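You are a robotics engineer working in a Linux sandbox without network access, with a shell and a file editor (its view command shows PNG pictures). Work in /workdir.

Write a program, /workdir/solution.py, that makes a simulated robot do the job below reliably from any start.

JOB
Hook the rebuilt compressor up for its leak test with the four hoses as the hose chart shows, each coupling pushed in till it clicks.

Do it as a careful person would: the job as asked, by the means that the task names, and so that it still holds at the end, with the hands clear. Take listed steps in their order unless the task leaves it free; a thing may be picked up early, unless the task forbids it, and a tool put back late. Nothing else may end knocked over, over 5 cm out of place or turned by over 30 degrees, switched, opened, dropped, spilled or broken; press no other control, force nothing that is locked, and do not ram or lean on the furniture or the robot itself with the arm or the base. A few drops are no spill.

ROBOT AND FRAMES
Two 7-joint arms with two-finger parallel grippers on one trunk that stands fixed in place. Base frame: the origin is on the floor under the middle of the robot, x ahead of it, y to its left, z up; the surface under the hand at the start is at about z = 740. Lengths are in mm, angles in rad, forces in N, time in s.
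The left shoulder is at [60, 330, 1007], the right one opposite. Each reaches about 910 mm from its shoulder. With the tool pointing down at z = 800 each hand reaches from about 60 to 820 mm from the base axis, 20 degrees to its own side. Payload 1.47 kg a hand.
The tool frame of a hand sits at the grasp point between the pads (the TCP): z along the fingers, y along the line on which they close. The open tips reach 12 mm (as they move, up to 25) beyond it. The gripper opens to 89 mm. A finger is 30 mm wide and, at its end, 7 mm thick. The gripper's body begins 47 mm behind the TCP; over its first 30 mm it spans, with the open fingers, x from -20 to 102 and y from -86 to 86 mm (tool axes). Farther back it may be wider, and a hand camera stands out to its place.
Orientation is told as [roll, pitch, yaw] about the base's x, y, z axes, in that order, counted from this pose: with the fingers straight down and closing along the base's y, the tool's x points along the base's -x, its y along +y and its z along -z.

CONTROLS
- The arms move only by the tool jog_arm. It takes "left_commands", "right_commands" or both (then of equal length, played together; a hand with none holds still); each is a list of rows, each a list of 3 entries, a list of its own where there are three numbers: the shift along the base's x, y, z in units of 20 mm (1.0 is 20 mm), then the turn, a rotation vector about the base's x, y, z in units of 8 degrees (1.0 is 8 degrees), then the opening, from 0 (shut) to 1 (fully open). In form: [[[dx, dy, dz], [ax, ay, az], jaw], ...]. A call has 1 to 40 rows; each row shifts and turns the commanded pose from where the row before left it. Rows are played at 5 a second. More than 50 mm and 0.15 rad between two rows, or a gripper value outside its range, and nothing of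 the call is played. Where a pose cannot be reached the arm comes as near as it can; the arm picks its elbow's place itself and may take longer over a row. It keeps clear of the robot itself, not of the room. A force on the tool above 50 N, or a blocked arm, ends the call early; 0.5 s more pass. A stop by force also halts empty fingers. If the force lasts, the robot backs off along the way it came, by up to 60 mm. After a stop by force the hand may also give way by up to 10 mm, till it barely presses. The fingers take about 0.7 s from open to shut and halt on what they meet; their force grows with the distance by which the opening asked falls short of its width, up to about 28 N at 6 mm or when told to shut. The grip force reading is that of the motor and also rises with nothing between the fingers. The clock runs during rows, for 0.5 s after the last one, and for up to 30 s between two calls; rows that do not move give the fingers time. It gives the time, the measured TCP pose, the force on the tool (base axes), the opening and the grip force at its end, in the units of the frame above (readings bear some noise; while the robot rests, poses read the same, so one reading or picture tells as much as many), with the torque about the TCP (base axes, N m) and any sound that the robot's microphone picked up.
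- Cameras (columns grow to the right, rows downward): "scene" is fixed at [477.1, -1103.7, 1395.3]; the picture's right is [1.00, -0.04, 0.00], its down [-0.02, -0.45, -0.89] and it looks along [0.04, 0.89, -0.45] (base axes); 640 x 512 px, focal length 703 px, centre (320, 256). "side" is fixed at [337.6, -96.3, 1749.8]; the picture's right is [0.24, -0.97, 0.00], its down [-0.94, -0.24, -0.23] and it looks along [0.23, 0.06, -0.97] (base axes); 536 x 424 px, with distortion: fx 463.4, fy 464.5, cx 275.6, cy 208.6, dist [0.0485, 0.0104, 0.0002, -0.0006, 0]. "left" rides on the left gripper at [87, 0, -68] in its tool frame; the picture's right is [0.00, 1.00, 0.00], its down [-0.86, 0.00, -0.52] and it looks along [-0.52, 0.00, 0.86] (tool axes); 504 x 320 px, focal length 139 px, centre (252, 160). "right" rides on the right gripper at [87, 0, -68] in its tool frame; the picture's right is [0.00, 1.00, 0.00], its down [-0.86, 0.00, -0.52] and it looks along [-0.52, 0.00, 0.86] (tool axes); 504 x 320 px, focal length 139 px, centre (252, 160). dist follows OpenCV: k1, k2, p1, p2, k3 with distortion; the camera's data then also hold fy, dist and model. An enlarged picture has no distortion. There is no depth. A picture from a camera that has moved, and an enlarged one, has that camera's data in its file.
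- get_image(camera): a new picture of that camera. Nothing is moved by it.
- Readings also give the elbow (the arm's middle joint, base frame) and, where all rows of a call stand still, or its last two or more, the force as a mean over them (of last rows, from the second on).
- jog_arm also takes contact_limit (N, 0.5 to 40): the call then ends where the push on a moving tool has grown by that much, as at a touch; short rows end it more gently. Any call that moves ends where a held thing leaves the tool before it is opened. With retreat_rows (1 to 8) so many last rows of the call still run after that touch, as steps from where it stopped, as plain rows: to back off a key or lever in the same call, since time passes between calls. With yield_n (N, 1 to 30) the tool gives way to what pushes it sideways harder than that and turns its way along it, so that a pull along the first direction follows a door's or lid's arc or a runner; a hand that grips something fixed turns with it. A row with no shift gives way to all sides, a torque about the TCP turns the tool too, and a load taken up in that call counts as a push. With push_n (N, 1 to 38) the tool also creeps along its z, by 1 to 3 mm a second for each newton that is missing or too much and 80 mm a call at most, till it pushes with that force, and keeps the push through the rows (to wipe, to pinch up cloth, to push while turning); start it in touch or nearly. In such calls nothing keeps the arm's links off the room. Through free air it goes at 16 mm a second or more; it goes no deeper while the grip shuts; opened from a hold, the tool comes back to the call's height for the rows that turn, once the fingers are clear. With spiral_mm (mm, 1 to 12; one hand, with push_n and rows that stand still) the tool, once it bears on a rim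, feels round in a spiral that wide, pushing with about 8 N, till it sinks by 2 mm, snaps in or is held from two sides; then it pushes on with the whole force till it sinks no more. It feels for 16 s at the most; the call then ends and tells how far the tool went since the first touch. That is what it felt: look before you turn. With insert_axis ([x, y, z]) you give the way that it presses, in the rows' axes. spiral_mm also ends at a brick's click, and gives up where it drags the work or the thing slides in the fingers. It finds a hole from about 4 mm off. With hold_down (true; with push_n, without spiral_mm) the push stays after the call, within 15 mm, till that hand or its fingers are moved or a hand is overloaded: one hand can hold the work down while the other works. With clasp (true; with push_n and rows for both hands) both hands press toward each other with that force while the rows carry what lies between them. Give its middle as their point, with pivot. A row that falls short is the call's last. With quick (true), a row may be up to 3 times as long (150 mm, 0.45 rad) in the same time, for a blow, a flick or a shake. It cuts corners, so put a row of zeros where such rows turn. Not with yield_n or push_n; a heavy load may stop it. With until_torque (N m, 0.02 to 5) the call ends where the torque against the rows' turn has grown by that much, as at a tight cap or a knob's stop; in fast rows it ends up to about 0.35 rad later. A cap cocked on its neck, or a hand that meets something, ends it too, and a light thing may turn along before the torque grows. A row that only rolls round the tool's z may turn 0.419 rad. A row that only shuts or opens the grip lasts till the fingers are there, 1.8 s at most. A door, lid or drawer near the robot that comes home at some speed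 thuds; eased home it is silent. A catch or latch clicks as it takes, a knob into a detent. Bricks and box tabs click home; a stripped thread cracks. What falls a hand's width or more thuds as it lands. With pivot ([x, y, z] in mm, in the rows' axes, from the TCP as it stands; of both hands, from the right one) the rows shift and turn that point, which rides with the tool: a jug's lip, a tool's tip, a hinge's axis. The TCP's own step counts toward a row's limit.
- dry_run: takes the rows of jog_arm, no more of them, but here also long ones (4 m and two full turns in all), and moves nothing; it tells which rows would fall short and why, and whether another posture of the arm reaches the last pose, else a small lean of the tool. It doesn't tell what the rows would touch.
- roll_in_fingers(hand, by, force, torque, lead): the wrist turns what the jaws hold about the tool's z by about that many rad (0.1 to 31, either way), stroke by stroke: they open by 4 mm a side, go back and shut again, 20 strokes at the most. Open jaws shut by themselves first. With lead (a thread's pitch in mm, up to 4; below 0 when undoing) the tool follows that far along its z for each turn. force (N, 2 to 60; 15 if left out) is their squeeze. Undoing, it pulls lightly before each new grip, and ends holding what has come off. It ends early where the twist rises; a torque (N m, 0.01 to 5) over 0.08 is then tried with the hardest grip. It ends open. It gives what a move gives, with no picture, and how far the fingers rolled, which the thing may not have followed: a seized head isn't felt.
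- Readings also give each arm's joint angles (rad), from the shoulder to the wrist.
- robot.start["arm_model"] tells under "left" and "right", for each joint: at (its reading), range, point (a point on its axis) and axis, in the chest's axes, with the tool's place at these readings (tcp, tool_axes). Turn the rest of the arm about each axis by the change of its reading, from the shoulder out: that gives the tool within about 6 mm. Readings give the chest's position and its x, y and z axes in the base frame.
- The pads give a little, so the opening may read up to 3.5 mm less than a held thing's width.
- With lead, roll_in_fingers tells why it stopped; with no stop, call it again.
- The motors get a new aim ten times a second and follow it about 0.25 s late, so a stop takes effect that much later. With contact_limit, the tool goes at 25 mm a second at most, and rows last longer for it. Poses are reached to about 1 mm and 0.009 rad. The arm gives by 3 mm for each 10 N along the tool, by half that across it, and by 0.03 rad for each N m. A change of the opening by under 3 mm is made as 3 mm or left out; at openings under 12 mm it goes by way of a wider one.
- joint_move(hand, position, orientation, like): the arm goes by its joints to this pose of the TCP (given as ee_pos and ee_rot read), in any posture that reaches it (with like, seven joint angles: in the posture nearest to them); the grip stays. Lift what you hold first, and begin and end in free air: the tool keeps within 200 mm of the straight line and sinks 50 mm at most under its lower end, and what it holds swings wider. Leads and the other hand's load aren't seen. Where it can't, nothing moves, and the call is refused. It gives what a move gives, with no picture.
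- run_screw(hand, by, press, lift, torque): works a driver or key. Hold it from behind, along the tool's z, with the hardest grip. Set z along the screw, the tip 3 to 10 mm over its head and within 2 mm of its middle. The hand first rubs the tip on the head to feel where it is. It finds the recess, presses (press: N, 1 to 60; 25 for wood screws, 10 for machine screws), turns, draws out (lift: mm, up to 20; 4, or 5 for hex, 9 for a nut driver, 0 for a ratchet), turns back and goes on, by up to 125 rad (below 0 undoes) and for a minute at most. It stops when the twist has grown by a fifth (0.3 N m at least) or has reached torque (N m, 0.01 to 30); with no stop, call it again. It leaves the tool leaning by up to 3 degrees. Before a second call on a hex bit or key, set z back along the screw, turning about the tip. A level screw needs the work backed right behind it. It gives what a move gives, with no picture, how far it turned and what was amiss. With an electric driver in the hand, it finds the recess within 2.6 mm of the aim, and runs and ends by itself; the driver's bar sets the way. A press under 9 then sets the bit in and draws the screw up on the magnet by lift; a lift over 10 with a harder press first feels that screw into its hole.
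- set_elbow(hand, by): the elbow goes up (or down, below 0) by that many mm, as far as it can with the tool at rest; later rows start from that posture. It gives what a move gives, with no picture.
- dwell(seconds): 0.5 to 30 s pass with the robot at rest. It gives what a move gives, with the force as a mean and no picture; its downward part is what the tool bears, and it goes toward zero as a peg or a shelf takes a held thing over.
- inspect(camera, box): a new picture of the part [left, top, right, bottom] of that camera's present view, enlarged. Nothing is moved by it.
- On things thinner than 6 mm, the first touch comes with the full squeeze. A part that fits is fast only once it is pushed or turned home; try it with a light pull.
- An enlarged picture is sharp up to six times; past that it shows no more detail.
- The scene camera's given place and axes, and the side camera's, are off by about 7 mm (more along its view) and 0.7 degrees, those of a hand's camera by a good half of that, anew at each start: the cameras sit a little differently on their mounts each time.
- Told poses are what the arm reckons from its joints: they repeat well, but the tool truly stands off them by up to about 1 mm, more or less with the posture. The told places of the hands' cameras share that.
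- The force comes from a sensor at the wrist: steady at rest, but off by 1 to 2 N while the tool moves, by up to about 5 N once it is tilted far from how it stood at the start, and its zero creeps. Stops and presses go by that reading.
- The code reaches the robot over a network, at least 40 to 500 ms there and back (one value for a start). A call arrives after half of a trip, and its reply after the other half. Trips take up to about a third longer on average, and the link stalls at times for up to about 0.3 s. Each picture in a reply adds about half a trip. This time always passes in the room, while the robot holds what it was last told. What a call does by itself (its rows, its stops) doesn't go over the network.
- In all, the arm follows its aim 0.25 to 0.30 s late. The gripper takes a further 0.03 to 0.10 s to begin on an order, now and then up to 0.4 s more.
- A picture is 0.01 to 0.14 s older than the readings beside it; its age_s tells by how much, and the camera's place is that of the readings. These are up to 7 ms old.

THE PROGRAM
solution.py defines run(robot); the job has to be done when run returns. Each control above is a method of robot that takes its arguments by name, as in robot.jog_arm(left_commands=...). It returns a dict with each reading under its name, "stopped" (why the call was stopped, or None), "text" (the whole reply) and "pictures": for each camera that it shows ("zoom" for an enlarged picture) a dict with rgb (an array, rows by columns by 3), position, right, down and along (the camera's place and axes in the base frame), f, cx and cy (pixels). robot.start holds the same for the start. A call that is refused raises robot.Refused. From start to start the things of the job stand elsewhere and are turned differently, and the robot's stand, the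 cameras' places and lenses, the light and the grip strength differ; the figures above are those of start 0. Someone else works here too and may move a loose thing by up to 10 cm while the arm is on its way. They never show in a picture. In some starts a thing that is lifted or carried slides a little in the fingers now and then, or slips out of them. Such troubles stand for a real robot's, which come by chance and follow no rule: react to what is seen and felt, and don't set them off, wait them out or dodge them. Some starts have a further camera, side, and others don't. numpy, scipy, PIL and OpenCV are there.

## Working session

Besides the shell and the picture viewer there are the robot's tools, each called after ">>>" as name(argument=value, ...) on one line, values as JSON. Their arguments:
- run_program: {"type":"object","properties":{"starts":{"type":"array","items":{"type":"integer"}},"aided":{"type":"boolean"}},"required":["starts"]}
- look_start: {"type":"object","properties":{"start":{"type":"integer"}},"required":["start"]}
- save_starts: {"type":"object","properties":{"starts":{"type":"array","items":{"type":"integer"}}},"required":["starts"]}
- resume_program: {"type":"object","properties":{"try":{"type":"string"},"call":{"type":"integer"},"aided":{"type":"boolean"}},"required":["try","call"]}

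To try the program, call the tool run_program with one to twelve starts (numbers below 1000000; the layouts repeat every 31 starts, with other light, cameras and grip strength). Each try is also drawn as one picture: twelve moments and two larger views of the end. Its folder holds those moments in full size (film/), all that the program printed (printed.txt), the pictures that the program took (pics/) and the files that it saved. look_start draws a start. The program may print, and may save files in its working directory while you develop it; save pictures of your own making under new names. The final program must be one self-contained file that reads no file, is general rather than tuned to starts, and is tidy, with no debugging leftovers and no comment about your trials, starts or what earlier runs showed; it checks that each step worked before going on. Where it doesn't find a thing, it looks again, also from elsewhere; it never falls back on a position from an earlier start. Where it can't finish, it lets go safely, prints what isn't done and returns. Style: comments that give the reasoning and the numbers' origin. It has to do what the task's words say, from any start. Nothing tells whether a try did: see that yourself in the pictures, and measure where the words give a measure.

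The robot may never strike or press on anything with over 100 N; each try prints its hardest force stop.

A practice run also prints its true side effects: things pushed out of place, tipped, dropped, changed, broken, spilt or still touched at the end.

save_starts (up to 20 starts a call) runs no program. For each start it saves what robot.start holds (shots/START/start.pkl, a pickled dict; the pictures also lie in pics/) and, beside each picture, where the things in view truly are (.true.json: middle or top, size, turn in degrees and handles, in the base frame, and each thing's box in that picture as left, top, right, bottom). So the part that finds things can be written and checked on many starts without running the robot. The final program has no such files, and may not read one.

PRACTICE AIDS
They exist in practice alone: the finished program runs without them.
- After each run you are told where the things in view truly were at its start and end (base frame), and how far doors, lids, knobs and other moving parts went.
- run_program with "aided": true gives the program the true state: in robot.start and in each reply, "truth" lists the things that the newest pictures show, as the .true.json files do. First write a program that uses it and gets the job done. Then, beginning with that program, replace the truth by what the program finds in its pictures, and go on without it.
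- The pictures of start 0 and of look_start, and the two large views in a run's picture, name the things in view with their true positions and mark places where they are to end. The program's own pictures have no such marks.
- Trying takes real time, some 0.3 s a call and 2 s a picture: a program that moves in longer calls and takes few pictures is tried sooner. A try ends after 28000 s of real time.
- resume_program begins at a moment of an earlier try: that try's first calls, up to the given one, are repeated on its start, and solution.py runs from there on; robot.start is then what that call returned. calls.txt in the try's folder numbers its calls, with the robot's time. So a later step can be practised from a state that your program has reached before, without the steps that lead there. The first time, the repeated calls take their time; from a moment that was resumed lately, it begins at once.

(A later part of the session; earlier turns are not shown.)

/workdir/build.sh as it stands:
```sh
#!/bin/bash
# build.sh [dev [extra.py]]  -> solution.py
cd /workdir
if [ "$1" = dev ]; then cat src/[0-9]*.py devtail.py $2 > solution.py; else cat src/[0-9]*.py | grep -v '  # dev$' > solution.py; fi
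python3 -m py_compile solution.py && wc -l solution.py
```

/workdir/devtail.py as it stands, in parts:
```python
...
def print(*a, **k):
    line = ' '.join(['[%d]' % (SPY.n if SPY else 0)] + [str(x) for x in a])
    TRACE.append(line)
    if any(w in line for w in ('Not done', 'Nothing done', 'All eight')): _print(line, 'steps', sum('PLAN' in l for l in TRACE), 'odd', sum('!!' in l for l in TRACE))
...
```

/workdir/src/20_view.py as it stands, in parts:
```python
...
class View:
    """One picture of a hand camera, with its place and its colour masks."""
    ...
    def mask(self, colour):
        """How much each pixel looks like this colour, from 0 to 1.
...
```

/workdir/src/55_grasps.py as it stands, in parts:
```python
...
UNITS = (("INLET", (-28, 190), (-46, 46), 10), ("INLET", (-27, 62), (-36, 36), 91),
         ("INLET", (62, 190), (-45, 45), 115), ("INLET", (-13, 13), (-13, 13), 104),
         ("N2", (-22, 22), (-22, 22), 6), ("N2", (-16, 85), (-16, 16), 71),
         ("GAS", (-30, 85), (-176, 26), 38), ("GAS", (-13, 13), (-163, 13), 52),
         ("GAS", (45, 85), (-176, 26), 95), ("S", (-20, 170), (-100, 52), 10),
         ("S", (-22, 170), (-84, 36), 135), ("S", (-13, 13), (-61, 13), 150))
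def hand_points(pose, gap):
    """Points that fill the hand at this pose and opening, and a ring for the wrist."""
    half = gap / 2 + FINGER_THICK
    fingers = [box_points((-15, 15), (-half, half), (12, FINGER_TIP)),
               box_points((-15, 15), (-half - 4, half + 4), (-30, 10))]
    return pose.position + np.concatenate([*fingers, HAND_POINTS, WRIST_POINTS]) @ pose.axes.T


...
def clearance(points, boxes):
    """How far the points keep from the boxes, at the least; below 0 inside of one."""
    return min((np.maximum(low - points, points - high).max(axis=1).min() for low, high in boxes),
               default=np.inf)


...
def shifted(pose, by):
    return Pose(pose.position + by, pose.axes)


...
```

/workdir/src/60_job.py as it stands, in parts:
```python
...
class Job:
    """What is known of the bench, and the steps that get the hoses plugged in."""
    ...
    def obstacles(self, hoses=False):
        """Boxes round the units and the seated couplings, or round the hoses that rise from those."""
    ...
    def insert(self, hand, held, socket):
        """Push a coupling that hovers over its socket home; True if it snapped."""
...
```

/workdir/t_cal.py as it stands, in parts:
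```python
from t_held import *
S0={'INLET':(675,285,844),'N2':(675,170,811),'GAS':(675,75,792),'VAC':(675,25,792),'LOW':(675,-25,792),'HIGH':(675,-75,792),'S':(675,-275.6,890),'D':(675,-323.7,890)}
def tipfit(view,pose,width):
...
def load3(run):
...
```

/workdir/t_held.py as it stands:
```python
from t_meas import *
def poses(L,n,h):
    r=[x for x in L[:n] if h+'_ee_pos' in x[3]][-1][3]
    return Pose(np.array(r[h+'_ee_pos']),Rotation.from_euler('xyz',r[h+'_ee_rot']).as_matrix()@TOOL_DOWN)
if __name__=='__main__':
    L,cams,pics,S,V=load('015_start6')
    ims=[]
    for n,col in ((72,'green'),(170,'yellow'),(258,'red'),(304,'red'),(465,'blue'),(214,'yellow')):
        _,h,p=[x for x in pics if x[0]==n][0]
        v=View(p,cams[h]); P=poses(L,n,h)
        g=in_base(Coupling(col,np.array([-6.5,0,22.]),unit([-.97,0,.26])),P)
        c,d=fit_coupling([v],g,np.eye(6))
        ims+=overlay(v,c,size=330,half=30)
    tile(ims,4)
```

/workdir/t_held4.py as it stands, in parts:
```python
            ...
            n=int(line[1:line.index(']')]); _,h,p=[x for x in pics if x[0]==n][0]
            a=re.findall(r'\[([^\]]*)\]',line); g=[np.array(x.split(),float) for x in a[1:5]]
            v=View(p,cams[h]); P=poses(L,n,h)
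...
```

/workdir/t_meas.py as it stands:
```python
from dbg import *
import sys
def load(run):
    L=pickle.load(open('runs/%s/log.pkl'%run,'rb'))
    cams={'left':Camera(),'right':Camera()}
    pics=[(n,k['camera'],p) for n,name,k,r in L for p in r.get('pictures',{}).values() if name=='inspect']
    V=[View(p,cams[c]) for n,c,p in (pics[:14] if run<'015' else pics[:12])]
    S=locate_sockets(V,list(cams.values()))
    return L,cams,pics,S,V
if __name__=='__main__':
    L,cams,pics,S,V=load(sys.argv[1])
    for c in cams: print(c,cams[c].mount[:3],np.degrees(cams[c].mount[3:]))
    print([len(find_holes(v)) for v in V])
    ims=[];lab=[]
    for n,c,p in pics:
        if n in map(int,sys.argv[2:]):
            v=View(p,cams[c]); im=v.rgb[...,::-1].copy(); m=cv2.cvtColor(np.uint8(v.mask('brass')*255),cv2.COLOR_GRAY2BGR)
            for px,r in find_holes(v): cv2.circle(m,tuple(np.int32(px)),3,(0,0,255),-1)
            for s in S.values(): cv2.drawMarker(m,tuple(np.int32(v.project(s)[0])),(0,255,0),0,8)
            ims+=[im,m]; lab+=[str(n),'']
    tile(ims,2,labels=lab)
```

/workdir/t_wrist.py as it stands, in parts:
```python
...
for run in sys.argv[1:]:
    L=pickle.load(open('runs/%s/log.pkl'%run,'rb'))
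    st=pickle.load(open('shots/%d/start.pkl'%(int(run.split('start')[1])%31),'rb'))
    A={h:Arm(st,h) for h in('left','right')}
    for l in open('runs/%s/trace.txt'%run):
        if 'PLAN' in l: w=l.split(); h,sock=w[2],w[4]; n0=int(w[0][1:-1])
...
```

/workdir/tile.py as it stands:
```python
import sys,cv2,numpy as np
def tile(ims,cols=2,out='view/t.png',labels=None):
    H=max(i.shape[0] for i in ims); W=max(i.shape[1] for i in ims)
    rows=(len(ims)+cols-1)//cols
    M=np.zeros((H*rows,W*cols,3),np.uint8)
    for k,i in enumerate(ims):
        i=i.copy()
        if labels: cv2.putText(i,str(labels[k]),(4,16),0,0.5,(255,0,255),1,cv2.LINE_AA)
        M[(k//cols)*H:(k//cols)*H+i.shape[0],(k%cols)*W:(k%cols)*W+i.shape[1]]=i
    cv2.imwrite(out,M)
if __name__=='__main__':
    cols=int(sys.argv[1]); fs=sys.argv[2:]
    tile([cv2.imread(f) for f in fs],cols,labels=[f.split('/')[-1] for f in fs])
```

```bash
cd /workdir && cat > t_room.py <<'E'
from t_held import *
import re,ast
out=[]
for run in sys.argv[1:]:
    L=pickle.load(open('runs/%s/log.pkl'%run,'rb'))
    job=Job.__new__(Job); job.plugged=set()
    for l in open('runs/%s/trace.txt'%run):
        if "{'INLET'" in l:
            job.sockets={k:np.array(v) for k,v in ast.literal_eval(l[l.index('{'):]).items()}; job.middle=np.array([0,0,740.])
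        if 'PLAN' in l: w=l.split(); h,col,sock=w[2:5]
        if ' pick ' in l: gap=float(re.search(r'\] [\d.]+ ([\d.]+) ',l)[1])
        if ' push ' in l and 'True' in l: job.plugged.add(sock)
        if ' width ' in l and sock not in job.plugged:
            n=int(l[1:l.index(']')]); off=np.array(re.findall(r'\[([^\]]*)\]',l)[2].split(),float)
            P=shifted(poses(L,n,h),-off); pts=hand_points(P,gap); B=job.obstacles()
            room=[(clearance(pts,[b]),i) for i,b in enumerate(B)]; r,i=min(room)
            k=np.argmin(np.maximum(B[i][0]-pts,pts-B[i][1]).max(1))
            name=list(job.plugged)[i] if i<len(job.plugged) else UNITS[i-len(job.plugged)]
            out.append((r,run[4:],n,col,sock,'soft %.0f'%clearance(pts,job.obstacles(True)),name,((pts[k]-P.position)@P.axes).round(),'STOP %.0f'%np.linalg.norm(off) if np.linalg.norm(off)>4 else ''))
for o in sorted(out,key=lambda o:o[0]):
    if o[0]<14 or o[-1]: print('%.1f'%o[0],*o[1:])
E
python3 t_room.py 016_start{2,3,4,5,7,8,9,10,11,12,13,14}; python3 - <<'E'
import pickle,sys
sys.path.insert(0,'/workdir')
from tile import tile
ims=[]
for run,ns in (('016_start5',(364,367)),('016_start9',(345,348)),('016_start14',(412,415))):
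    L=pickle.load(open('/workdir/runs/%s/log.pkl'%run,'rb'))
    ims+=[L[n-1][3]['pictures']['zoom']['rgb'][...,::-1] for n in ns]
tile([ims[i] for i in (0,2,4,1,3,5)],3,out='/workdir/view/t.png')
E
```

```text
-2.6 start14 417 blue LOW soft 16 ('GAS', (-30, 85), (-176, 26), 38) [15.  0. 25.] STOP 6
-1.5 start9 349 blue LOW soft -4 GAS [  8. -63. -59.] STOP 26
-0.7 start2 400 blue LOW soft 16 ('GAS', (-30, 85), (-176, 26), 38) [  5. -18.  25.] 
0.2 start5 368 blue LOW soft -3 GAS [  8. -63. -59.] STOP 26
0.8 start9 302 red HIGH soft 23 ('GAS', (-30, 85), (-176, 26), 38) [  5. -11.  25.] 
1.4 start3 333 blue LOW soft 8 ('N2', (-16, 85), (-16, 16), 71) [ -8. -63. -38.] 
2.4 start4 286 green GAS soft 22 ('GAS', (-30, 85), (-176, 26), 38) [15. -9. 24.] 
2.6 start11 547 blue LOW soft 20 ('GAS', (-30, 85), (-176, 26), 38) [15. -0. 25.] 
5.6 start11 264 blue LOW soft 8 ('N2', (-16, 85), (-16, 16), 71) [ -8. -52. -38.] STOP 9
8.2 start13 257 blue LOW soft 8 N2 [-30. -50. -50.] 
8.9 start10 364 blue LOW soft 15 ('N2', (-16, 85), (-16, 16), 71) [  8. -63. -49.] 
14.0 start3 116 green N2 soft 209 ('INLET', (-28, 190), (-46, 46), 10) [15. 11. 25.] STOP 18
14.1 start3 142 green N2 soft 218 ('INLET', (-28, 190), (-46, 46), 10) [15.  0. 24.] STOP 36
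```

View /workdir/view/t.png

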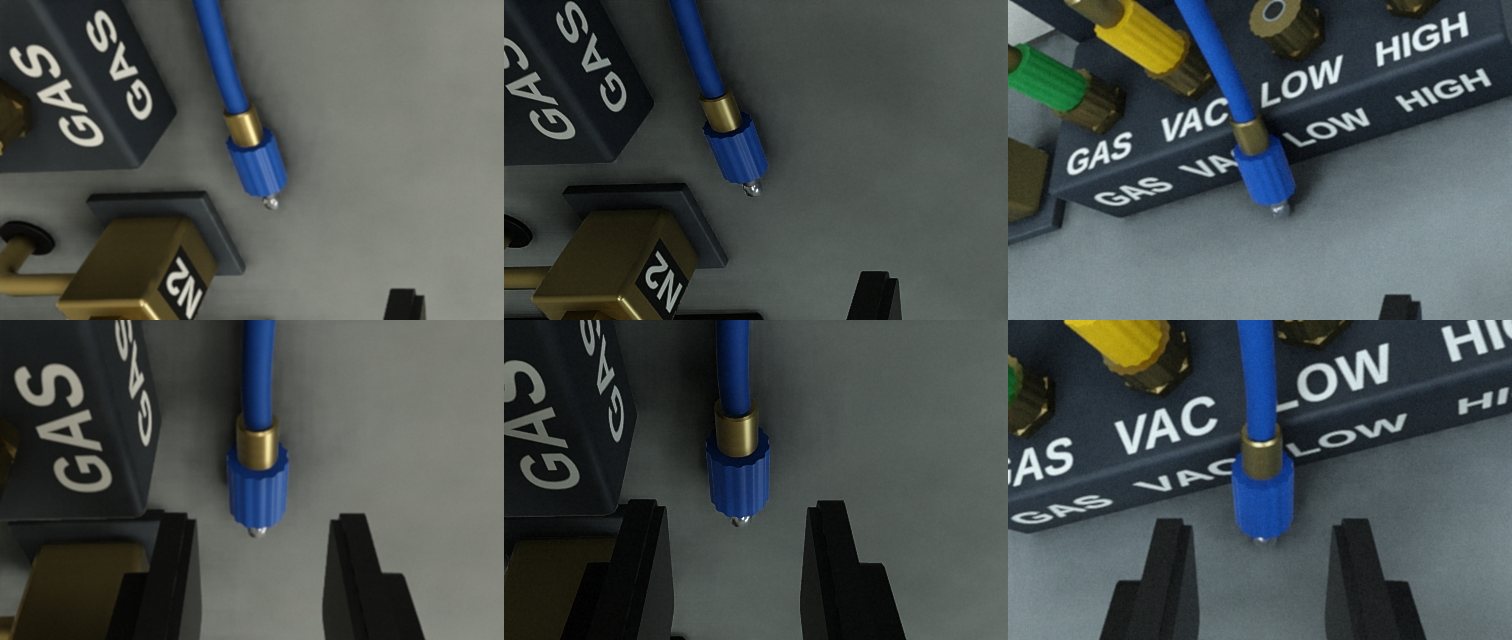

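```bash
cd /workdir && cat > t_hole.py <<'E'
from t_cal import *
import re
ims=[];lab=[]
for run in sys.argv[1:]:
    want=[]
    for l in open('runs/%s/trace.txt'%run):
        m=re.search(r'hole \[([^\]]*)\]',l)
        if m:
            h=np.abs(np.array(m[1].split(),float)).max()
            if h==0 or h>4: want.append(int(l[1:l.index(']')]))
    if not want: continue
    L,cams,pics,S,V,tips=load3(run)
    for n,c,p in pics:
        if n in want[::2]:
            v=View(p,cams[c]); m=cv2.cvtColor(np.uint8(v.mask('brass')*255),cv2.COLOR_GRAY2BGR)
            ims+=[v.rgb[120:,152:352,::-1],m[120:,152:352]]; lab+=['%s %d'%(run[9:],n),'']
tile(ims[:24],8,labels=lab)
E
python3 t_hole.py 016_start{2,3,4,5,7,8,9,10,11,12,13,14}
```

```text
(no output)
```

View /workdir/view/t.png

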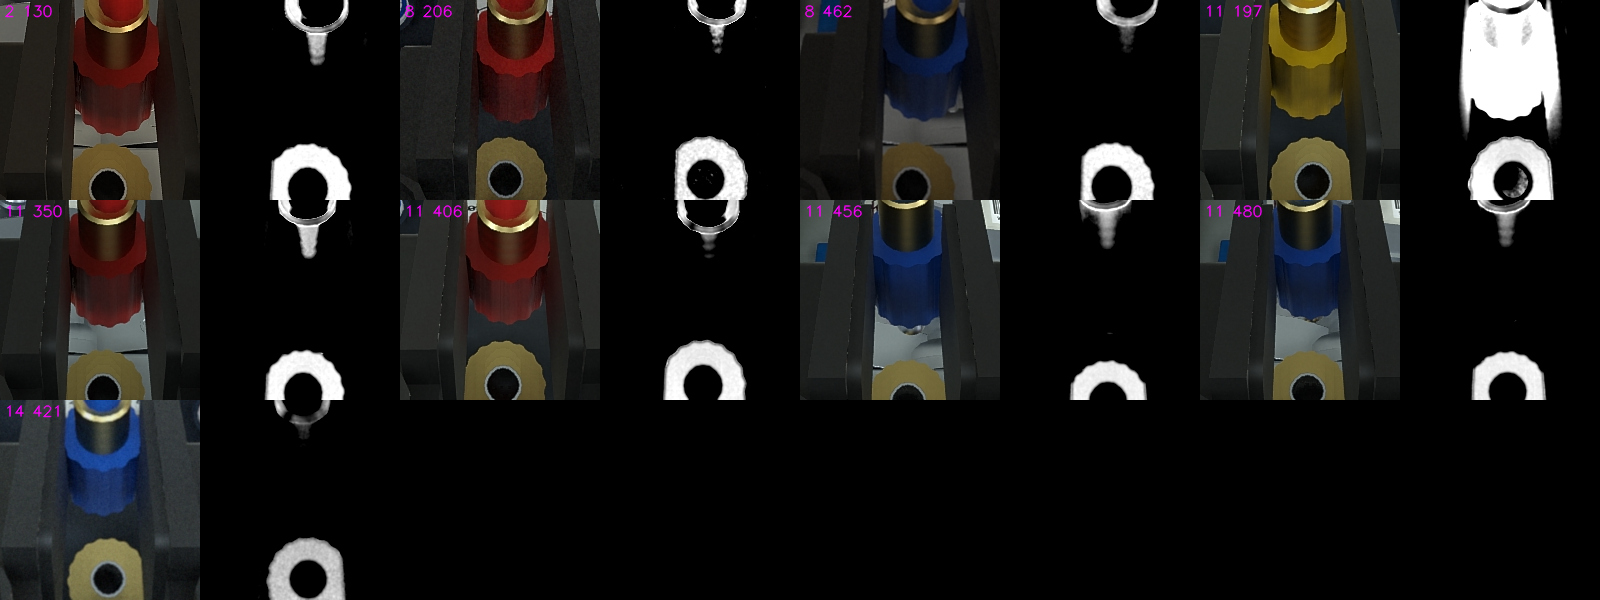

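```bash
cd /workdir && wc -l src/*.py devtail.py build.sh && cat src/10_head.py src/20_view.py
```

```text
   72 src/10_head.py
  102 src/20_view.py
  101 src/30_sockets.py
   22 src/35_chart.py
  183 src/40_couplings.py
  147 src/50_hand.py
  142 src/55_grasps.py
  418 src/60_job.py
   50 devtail.py
    5 build.sh
 1242 total
"""Hook the compressor up for its leak test: four hoses, eight push-in couplings.

The hand cameras find the sockets (which also calibrates the cameras' mounts),
read the hose chart and find the couplings.  A hose is done one end at a time:
a hand takes the coupling from above, stands it upright, measures how it sits
in the fingers and pushes it down into its socket until it snaps.

Lengths are in mm, forces in N, angles in rad; the frame is the robot's base.
"""
import itertools
from collections import namedtuple

import cv2
import numpy as np
from scipy import ndimage
from scipy.optimize import least_squares
from scipy.spatial import ConvexHull
from scipy.spatial.transform import Rotation

UP = np.array([0.0, 0.0, 1.0])
BENCH = 740.0                      # height of the bench top, from the task

# Sockets as the chart lists them, left to right, with the height of their
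# mouths over the bench; the height tells which unit a socket belongs to.
SOCKETS = {"INLET": 104.0, "N2": 71.0, "GAS": 52.0, "VAC": 52.0,
           "LOW": 52.0, "HIGH": 52.0, "S": 150.0, "D": 150.0}
HOLE_RADIUS = 5.8                  # a socket's hole with its steel ring

# A coupling's parts as (from, to, radius) along its axis, which points to the
# nipple; 0 is the middle of the coloured body.  49 mm in all, 16 mm thick.
NIPPLE = (11.0, 23.5, 3.2)
BODY = (-11.0, 11.0, 8.2)
FERRULE = (-25.0, -11.0, 5.4)
HOSE_STUB = (-35.0, -25.0, 4.2)    # the hose runs straight for about this long
HOSE_BEYOND = (-60.0, -33.0, 6.5)  # where it may be bent either way

# The hoses' colours as (log red/green, log blue/green), measured in pictures.
COLOURS = {"yellow": (0.3, -1.7), "green": (-1.1, -0.7), "blue": (-0.8, 0.7), "red": (1.5, -0.1)}


# ---------------------------------------------------------------- geometry

def unit(v):
    return np.asarray(v, float) / np.linalg.norm(v)


def turn(vector):
    """Rotation matrix of a rotation vector."""
    return Rotation.from_rotvec(vector).as_matrix()


def turn_between(start, end):
    """Rotation vector (base axes) that takes one orientation to another."""
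    return Rotation.from_matrix(end @ start.T).as_rotvec()


def frame(z, x):
    """Orientation with this z axis, and its x axis as near to x as can be."""
    z = unit(z)
    x = unit(np.asarray(x, float) - z * np.dot(x, z))
    return np.column_stack([x, np.cross(z, x), z])


def across(axis):
    """Two unit vectors square to the axis and to each other."""
    return frame(axis, np.eye(3)[np.argmin(np.abs(axis))]).T[:2]


def ramp(value, low, high):
    """0 at low, 1 at high, straight between; low may be the greater."""
    return np.clip((value - low) / (high - low), 0.0, 1.0)


# ---------------------------------------------------------------- pictures

class Camera:
    """What has been learnt about a hand camera."""

    def __init__(self):
        self.mount = np.zeros(6)   # shift and turn from the told pose, own axes
        self.cast = None           # chroma of the grey bench
        self.fingertips = []       # (view, place, pixel) of each finger's end


class View:
    """One picture of a hand camera, with its place and its colour masks."""

    def __init__(self, picture, camera):
        self.camera = camera
        self.f = picture["f"]
        self.centre = np.array([picture["cx"], picture["cy"]])
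        self.told_position = np.array(picture["position"], float)
        self.told_axes = np.column_stack([picture[k] for k in ("right", "down", "along")])
        self.size = np.array(picture["rgb"].shape[1::-1])
        # Log ratios of the channels do not depend on the light's strength; the
        # 6 added keeps the grain of black parts from reading as colour.
        smooth = cv2.GaussianBlur(picture["rgb"].astype(np.float32), (0, 0), 0.7)
        self.light, logs = smooth.max(axis=-1), np.log(smooth + 6)
        chroma = np.stack([logs[..., 0] - logs[..., 1], logs[..., 2] - logs[..., 1]], -1)
        if camera.cast is None:
            grey = np.abs(chroma).max(-1) < 0.25
            camera.cast = np.median(chroma[grey], axis=0)
        self.red_green, self.blue_green = np.moveaxis(chroma - camera.cast, -1, 0)
        self.masks, self.depths = {}, {}

    def pose(self, mount=None):
        mount = self.camera.mount if mount is None else mount
        return (self.told_position + self.told_axes @ mount[:3],
                self.told_axes @ turn(mount[3:]))

    def project(self, points, mount=None):
        """Pixels of points, and how many mm a pixel spans at each."""
        position, axes = self.pose(mount)
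        local = (np.asarray(points) - position) @ axes
        span = np.maximum(local[..., 2], 1.0) / self.f
        return self.centre + local[..., :2] / span[..., None], span

    def at_height(self, pixel, z):
        """Where the ray of a pixel meets the height z."""
        position, axes = self.pose()
        ray = axes @ np.append((pixel - self.centre) / self.f, 1.0)
        return position + np.multiply.outer((z - position[2]) / ray[2], ray)

    def shows(self, pixels, margin=0.0):
        margin = np.asarray(margin)[..., None]
        return np.all((pixels >= margin) & (pixels <= self.size - 1 - margin), axis=-1)

    def mask(self, colour):
        """How much each pixel looks like this colour, from 0 to 1.

        Brass lies at (0.2, -0.7).  Kept out are the pump's teal (-0.9, 0), the
        compressor's blue plate (-1.6, 0.6) and the next bench's green (-0.35, -0.2).
        """
        if colour not in self.masks:
            u, w = self.red_green, self.blue_green
            self.masks[colour] = {
                "yellow": lambda: ramp(w, -0.55, -0.92) * ramp(np.abs(u - 0.25), 0.5, 0.35),
                "green": lambda: ramp(u, -0.25, -0.75) * ramp(w - 0.25 * u, 0.05, -0.05),
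                "blue": lambda: ramp(w, 0.22, 0.62) * ramp(u + 1.9 * w, -0.2, 0.05) * ramp(u, 0.1, -0.1),
                "red": lambda: ramp(u, 0.4, 1.0) * ramp(w, -0.75, -0.5),
                "brass": lambda: ramp(w, -0.15, -0.55) * ramp(np.abs(u - 0.15), 0.4, 0.25),
            }[colour]().astype(np.float32)
        return self.masks[colour]

    def strength(self, colour):
        """Each pixel's share of this colour: 1 on a hose, less under a sheen, 0 on grey."""
        u, w = COLOURS[colour]
        return (u * self.red_green + w * self.blue_green) / (u * u + w * w)

    def depth_in(self, colour):
        """How many pixels each pixel lies inside a patch of this colour."""
        if colour not in self.depths:
            patch = cv2.medianBlur(np.uint8(self.mask(colour) > 0.4), 3)
            self.depths[colour] = cv2.distanceTransform(patch, cv2.DIST_L2, 0)
        return self.depths[colour]

    def hoses(self, but=None):
        """How much each pixel looks like any hose, but for that of one colour."""
        if ("hoses", but) not in self.masks:
            self.masks["hoses", but] = np.max([self.mask(c) for c in COLOURS if c != but], axis=0)
        return self.masks["hoses", but]


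def sample(image, pixels):
    """The image's values at (column, row) places, 0 outside of it."""
    return ndimage.map_coordinates(image, [pixels[..., 1], pixels[..., 0]], order=1)


def top_of_largest(mask):
    """The middle of the top edge of a mask's largest patch, as (column, row)."""
    patches, _ = ndimage.label(mask)
    rows, columns = np.nonzero(patches == np.argmax(np.bincount(patches[mask], minlength=1)))
    return columns[np.abs(rows - rows.min() - 7.5) < 4].mean(), rows.min()     # under its round corners
```

```bash
cd /workdir && cat src/50_hand.py src/55_grasps.py
```

```text
# ---------------------------------------------------------------- arms

Pose = namedtuple("Pose", "position axes")

TOOL_DOWN = np.diag([-1.0, 1.0, -1.0])       # the tool's axes at roll = pitch = yaw = 0
CAMERA_PLACE = np.array([87.0, 0.0, -68.0])  # in tool axes, from the task
CAMERA_AXES = frame([-0.516, 0.0, 0.856], [0.0, 1.0, 0.0])
PICTURE = np.array([504.0, 320.0])
FOCAL = 139.0
OPENING = 89.0
WORKING_GAP = 28.0                           # 6 mm of room on each side of a coupling's body
TOUCH = 15.0       # ends a move near things; a dragged hose and the sensor's drift stay under it
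EASY_JOINTS = [-0.05, -0.49, -0.12, 2.22, -0.03, 1.23, -0.16]   # elbow up, wrist mid-range


def pitched(degrees, yaw=0.0):
    """Tool axes with the camera on the far side, pitched up from straight down."""
    pitch = np.radians(degrees)
    return turn(UP * np.radians(yaw)) @ frame([np.sin(pitch), 0, -np.cos(pitch)],
                                              [np.cos(pitch), 0, np.sin(pitch)])


def camera_at(place, axes):
    """The tool's pose that puts its camera at this place."""
    return Pose(np.asarray(place, float) - axes @ CAMERA_PLACE, axes)


class Hand:
    """One arm with its gripper and its camera."""

    def __init__(self, robot, name):
        self.robot, self.name, self.camera = robot, name, Camera()
        self.side = 1 if name == "left" else -1
        self.home = Pose(np.array([430.0, 420.0 * self.side, 1080.0]), pitched(28))
        self.gap, self.wary = WORKING_GAP, False
        self.note(robot.start)

    def note(self, reply):
        def read(key):
            return np.array(reply[f"{self.name}_{key}"], float)

        self.pose = Pose(read("ee_pos"), Rotation.from_euler("xyz", read("ee_rot")).as_matrix() @ TOOL_DOWN)
        self.force, self.width = read("ft_force"), float(read("grip_width"))
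        self.joints, self.elbow = read("joint angles"), read("elbow")
        self.stopped, self.text = reply.get("stopped"), reply.get("text", "")

    def row(self, shift=np.zeros(3), spin=np.zeros(3)):
        return [(shift / 20).tolist(), (spin / np.radians(8)).tolist(), self.gap / OPENING]

    def rows(self, path, pace, swing):
        """Rows along the path, each of pace mm and swing rad at the most."""
        rows = []
        for start, end in zip([self.pose, *path], path):
            shift, spin = end.position - start.position, turn_between(start.axes, end.axes)
            count = int(max(np.linalg.norm(shift) / pace, np.linalg.norm(spin) / swing)) + 1
            rows += [self.row(shift / count, spin / count)] * count
        return rows

    def play(self, rows, **limits):
        for first in range(0, len(rows), 40):
            self.note(self.robot.jog_arm(**{f"{self.name}_commands": rows[first:first + 40]}, **limits))
            if self.stopped:
                break

    def move(self, *path, pace=40.0, **limits):
        """Go along the path; tells whether the tool got to its end.

        A hand that has met something feels its way until a move goes through.
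        """
        if self.wary:
            limits.setdefault("contact_limit", TOUCH)
        self.play(self.rows(path, pace, 0.13), **limits)
        self.wary = bool(self.stopped)
        return np.linalg.norm(self.pose.position - path[-1].position) < 5 and not self.stopped

    def shift(self, by, **options):
        return self.move(Pose(self.pose.position + by, self.pose.axes), **options)

    def reaches(self, *path):
        rows = self.rows(path, 400.0, 1.0)
        return "fall short" not in self.robot.dry_run(**{f"{self.name}_commands": rows})["text"]

    def set_gap(self, gap):
        self.gap = gap
        self.play([self.row()] * 2)

    def holds(self):
        """Whether the fingers are shut on something as thick as a coupling's body."""
        return self.gap == 0 and 13.5 < self.width < 19.5

    def unwind(self):
        """Go home in a posture that leaves every joint room to turn."""
        angles = Rotation.from_matrix(self.home.axes @ TOOL_DOWN).as_euler("xyz")
        try:
            self.note(self.robot.joint_move(hand=self.name, position=self.home.position.tolist(),
                                            orientation=angles.tolist(), like=EASY_JOINTS))
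        except self.robot.Refused:
            self.move(self.home)

    def swing_wrist_aside(self):
        """Keep the wrist from hanging under a level tool.

        With the sixth joint bent backward the wrist juts out on the side away
        from the elbow, so an elbow at shoulder height puts it beside the tool.
        """
        if self.joints[5] < 0 and self.elbow[2] > 985:
            self.note(self.robot.set_elbow(hand=self.name, by=975 - self.elbow[2]))

    def settle(self):
        self.note(self.robot.dwell(seconds=0.5))

    def look(self, target, zoom):
        """An enlarged picture with the target as near to its middle as can be."""
        position, axes = self.pose
        local = ((target - position) @ axes - CAMERA_PLACE) @ CAMERA_AXES
        size = PICTURE / zoom
        corner = np.clip((PICTURE - size) / 2 + FOCAL * local[:2] / max(local[2], 1.0), 0, PICTURE - size)
        box = [int(round(edge)) for edge in (*corner, *(corner + size))]
        return View(self.robot.inspect(camera=self.name, box=box)["pictures"]["zoom"], self.camera)

    def look_from(self, pose, target, zoom, **limits):
        self.move(pose, **limits)
        self.settle()
        return self.look(target, zoom)

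    def sight_fingertips(self):
        """Find the black fingers' ends against the bench, for the camera's calibration.

        Far things leave open whether a camera is shifted or turned; these near ones tell.
        """
        for aside in (0, 70, -70):
            self.move(Pose(self.home.position + [0, aside, 0], self.home.axes))
            self.settle()
            # The middles of the fingers' edges on the camera's side, measured at the working gap.
            places = self.pose.position + np.array([[15.0, side * (self.width / 2 + 4.1), 23.7]
                                                    for side in (-1, 1)]) @ self.pose.axes.T
            view = self.look(places.mean(axis=0), 4.0)
            expected = view.project(places)[0]
            dark = ndimage.binary_opening(view.light < 0.45 * np.median(view.light), iterations=3)
            left = np.arange(view.size[0]) < expected[:, 0].mean()
            pixels = np.array([top_of_largest(dark & half) for half in (left, ~left)])
            print("tips", pixels - expected)  # dev
            if np.linalg.norm(np.diff(pixels - expected, axis=0)) < 25 and np.ptp(pixels[:, 1]) < 5:
                self.camera.fingertips = [(view, *pair) for pair in zip(places, pixels)]
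                return



# ---------------------------------------------------------------- grips and rakes

Grip = namedtuple("Grip", "pose approach lean gap")   # lean: of the tool toward the hose
Rake = namedtuple("Rake", "pose pull")                # shut fingers set down, then drawn by pull

FINGER_TIP = 24.5                                     # of nearly shut fingers, beyond the TCP
FINGER_CORNER = np.array([-15.0, 0.0, FINGER_TIP])    # on the nipple's side
FINGER_THICK = 7.0


def box_points(x, y, z):
    """Points at most 12 mm apart that fill a box."""
    lines = [np.linspace(low, high, int((high - low) / 12) + 2) for low, high in (x, y, z)]
    return np.stack(np.meshgrid(*lines), -1).reshape(-1, 3)


# The hand in tool axes, measured in pictures of it: the fingers' links, the
# body, the box at its back and the camera.
HAND_POINTS = np.concatenate([
    box_points((-8, 8), (-63, 63), (-70, -38)), box_points((-30, 30), (-50, 50), (-190, -50)),
    box_points((-53, -36), (-15, 15), (-122, -88)), box_points((36, 108), (-16, 16), (-125, -68))])
# The wrist's housing juts out 146 mm from the tool's axis, on a side that the arm picks.
WRIST_POINTS = np.column_stack([146 * RING, np.full(len(RING), -267.0)])

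# What stands on the bench, as boxes (socket, x range, y range, height) from
# that socket's foot, measured in pictures: pump, nitrogen tap, panel, compressor.
UNITS = (("INLET", (-28, 190), (-46, 46), 10), ("INLET", (-27, 62), (-36, 36), 91),
         ("INLET", (62, 190), (-45, 45), 115), ("INLET", (-13, 13), (-13, 13), 104),
         ("N2", (-22, 22), (-22, 22), 6), ("N2", (-16, 85), (-16, 16), 71),
         ("GAS", (-30, 85), (-176, 26), 38), ("GAS", (-13, 13), (-163, 13), 52),
         ("GAS", (45, 85), (-176, 26), 95), ("S", (-20, 170), (-100, 52), 10),
         ("S", (-22, 170), (-84, 36), 135), ("S", (-13, 13), (-61, 13), 150))


def hand_points(pose, gap):
    """Points that fill the hand at this pose and opening, and a ring for the wrist."""
    half = gap / 2 + FINGER_THICK
    fingers = [box_points((-15, 15), (-half, half), (12, FINGER_TIP)),
               box_points((-15, 15), (-half - 4, half + 4), (-30, 10))]
    return pose.position + np.concatenate([*fingers, HAND_POINTS, WRIST_POINTS]) @ pose.axes.T


def lowest_of_wrist(pose):
    return (pose.position + WRIST_POINTS @ pose.axes.T)[:, 2].min()


def clearance(points, boxes):
    """How far the points keep from the boxes, at the least; below 0 inside of one."""
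    return min((np.maximum(low - points, points - high).max(axis=1).min() for low, high in boxes),
               default=np.inf)


def make_grip(coupling, approach, lean, gap, bench):
    """The grip of a coupling from this side, and how far past its axis the fingers reach.

    The camera is on the hose's side and the tool leans that way: once the
    coupling stands upright, the camera is on top and the wrist well over the
    bench.  The fingers stop 2 mm short of the body's end, to clear the socket.
    """
    axis = coupling.axis
    approach = frame(axis, approach)[:, 0]
    axes = frame(approach * np.cos(lean) + axis * np.sin(lean), -axis)
    position = coupling.centre + (BODY[1] - 2) * axis - axes @ FINGER_CORNER
    lowest = (position + FINGER_TIP * axes[:, 2])[2] - np.abs(axes[2, :2]) @ [15.0, gap / 2 + FINGER_THICK]
    depth = min(2.0, (lowest - bench - 0.5) / max(-approach[2], 0.05))
    return Grip(Pose(position + depth * approach, axes), approach, lean, gap), depth


def backed_off(pose, by):
    return Pose(pose.position - by * pose.axes[:, 2], pose.axes)


def shifted(pose, by):
    return Pose(pose.position + by, pose.axes)


def in_tool(coupling, pose):
    return coupling._replace(centre=(coupling.centre - pose.position) @ pose.axes,
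                             axis=coupling.axis @ pose.axes)


def in_base(held, pose):
    return held._replace(centre=pose.position + pose.axes @ held.centre, axis=pose.axes @ held.axis)


def upright(held, tip):
    """The tool's pose that stands a held coupling on its nipple at this place.

    The tool points away from the robot, and 11 degrees down at the least for the wrist's sake.
    """
    axes = pitched(90 - max(np.degrees(lean_of(held)), 11))
    return Pose(tip - axes @ (held.centre + NIPPLE[1] * held.axis), axes)


def hovering(held, mouth):
    """Upright over a socket, and so far beyond it that the coupling does not hide the hole.

    The more the tool leans, the more nearly its camera looks straight down.
    """
    return upright(held, mouth + [40 * max(lean_of(held), 0.2) - 2, 0, 27])


def crowding(grip, coupling, others, views, bench):
    """The share of the fingertips' room that other hoses and couplings take up."""
    side = np.arange(9.0, grip.gap / 2 + FINGER_THICK + 2.1, 2.0)
    grid = np.meshgrid(np.linspace(-16, 16, 9), np.concatenate([side, -side]), [24.0, 17.0, 10.0])
    points = grip.pose.position + np.stack(grid, -1).reshape(-1, 3) @ grip.pose.axes.T
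    # A hose can only be where every view that shows the place has one; and
    # higher than two lying hoses it would give way.
    taken, shown = points[:, 2] < bench + 16, np.zeros(len(points), bool)
    for view in views:
        pixels = view.project(points)[0]
        shows = view.shows(pixels)
        taken &= (sample(view.hoses(but=coupling.colour), pixels) > 0.5) | ~shows
        shown |= shows
    taken &= shown
    for other in others:           # their ferrules and nipples have no colour
        along = np.clip((points - other.centre) @ other.axis, FERRULE[0], NIPPLE[1])
        taken |= np.linalg.norm(points - other.centre - np.outer(along, other.axis), axis=1) < 5.5
    return taken.mean()


def lies_under(views, colour, other):
    """Whether the other hose cuts this one into pieces in any view."""
    for view in views:
        pieces, _ = ndimage.label(view.mask(colour) > 0.3, np.ones((3, 3)))
        touched = np.unique(pieces[ndimage.binary_dilation(view.mask(other) > 0.5, iterations=3)])
        boxes = ndimage.find_objects(pieces)
        span = (view.told_position[2] - BENCH) / view.f
        lengths = [span * max(s.stop - s.start for s in boxes[label - 1]) for label in touched if label]
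        if sum(length > 35 for length in lengths) > 1:       # longer than a coupling's body
            return True
    return False


def shows_hose(views, colour, line):
    """Whether a hose of this colour crosses the line of points in every view that shows it."""
    lines = [(view, view.project(line)[0]) for view in views]
    return all(sample(view.mask(colour), pixels).max() > 0.5
               for view, pixels in lines if view.shows(pixels).all())
```

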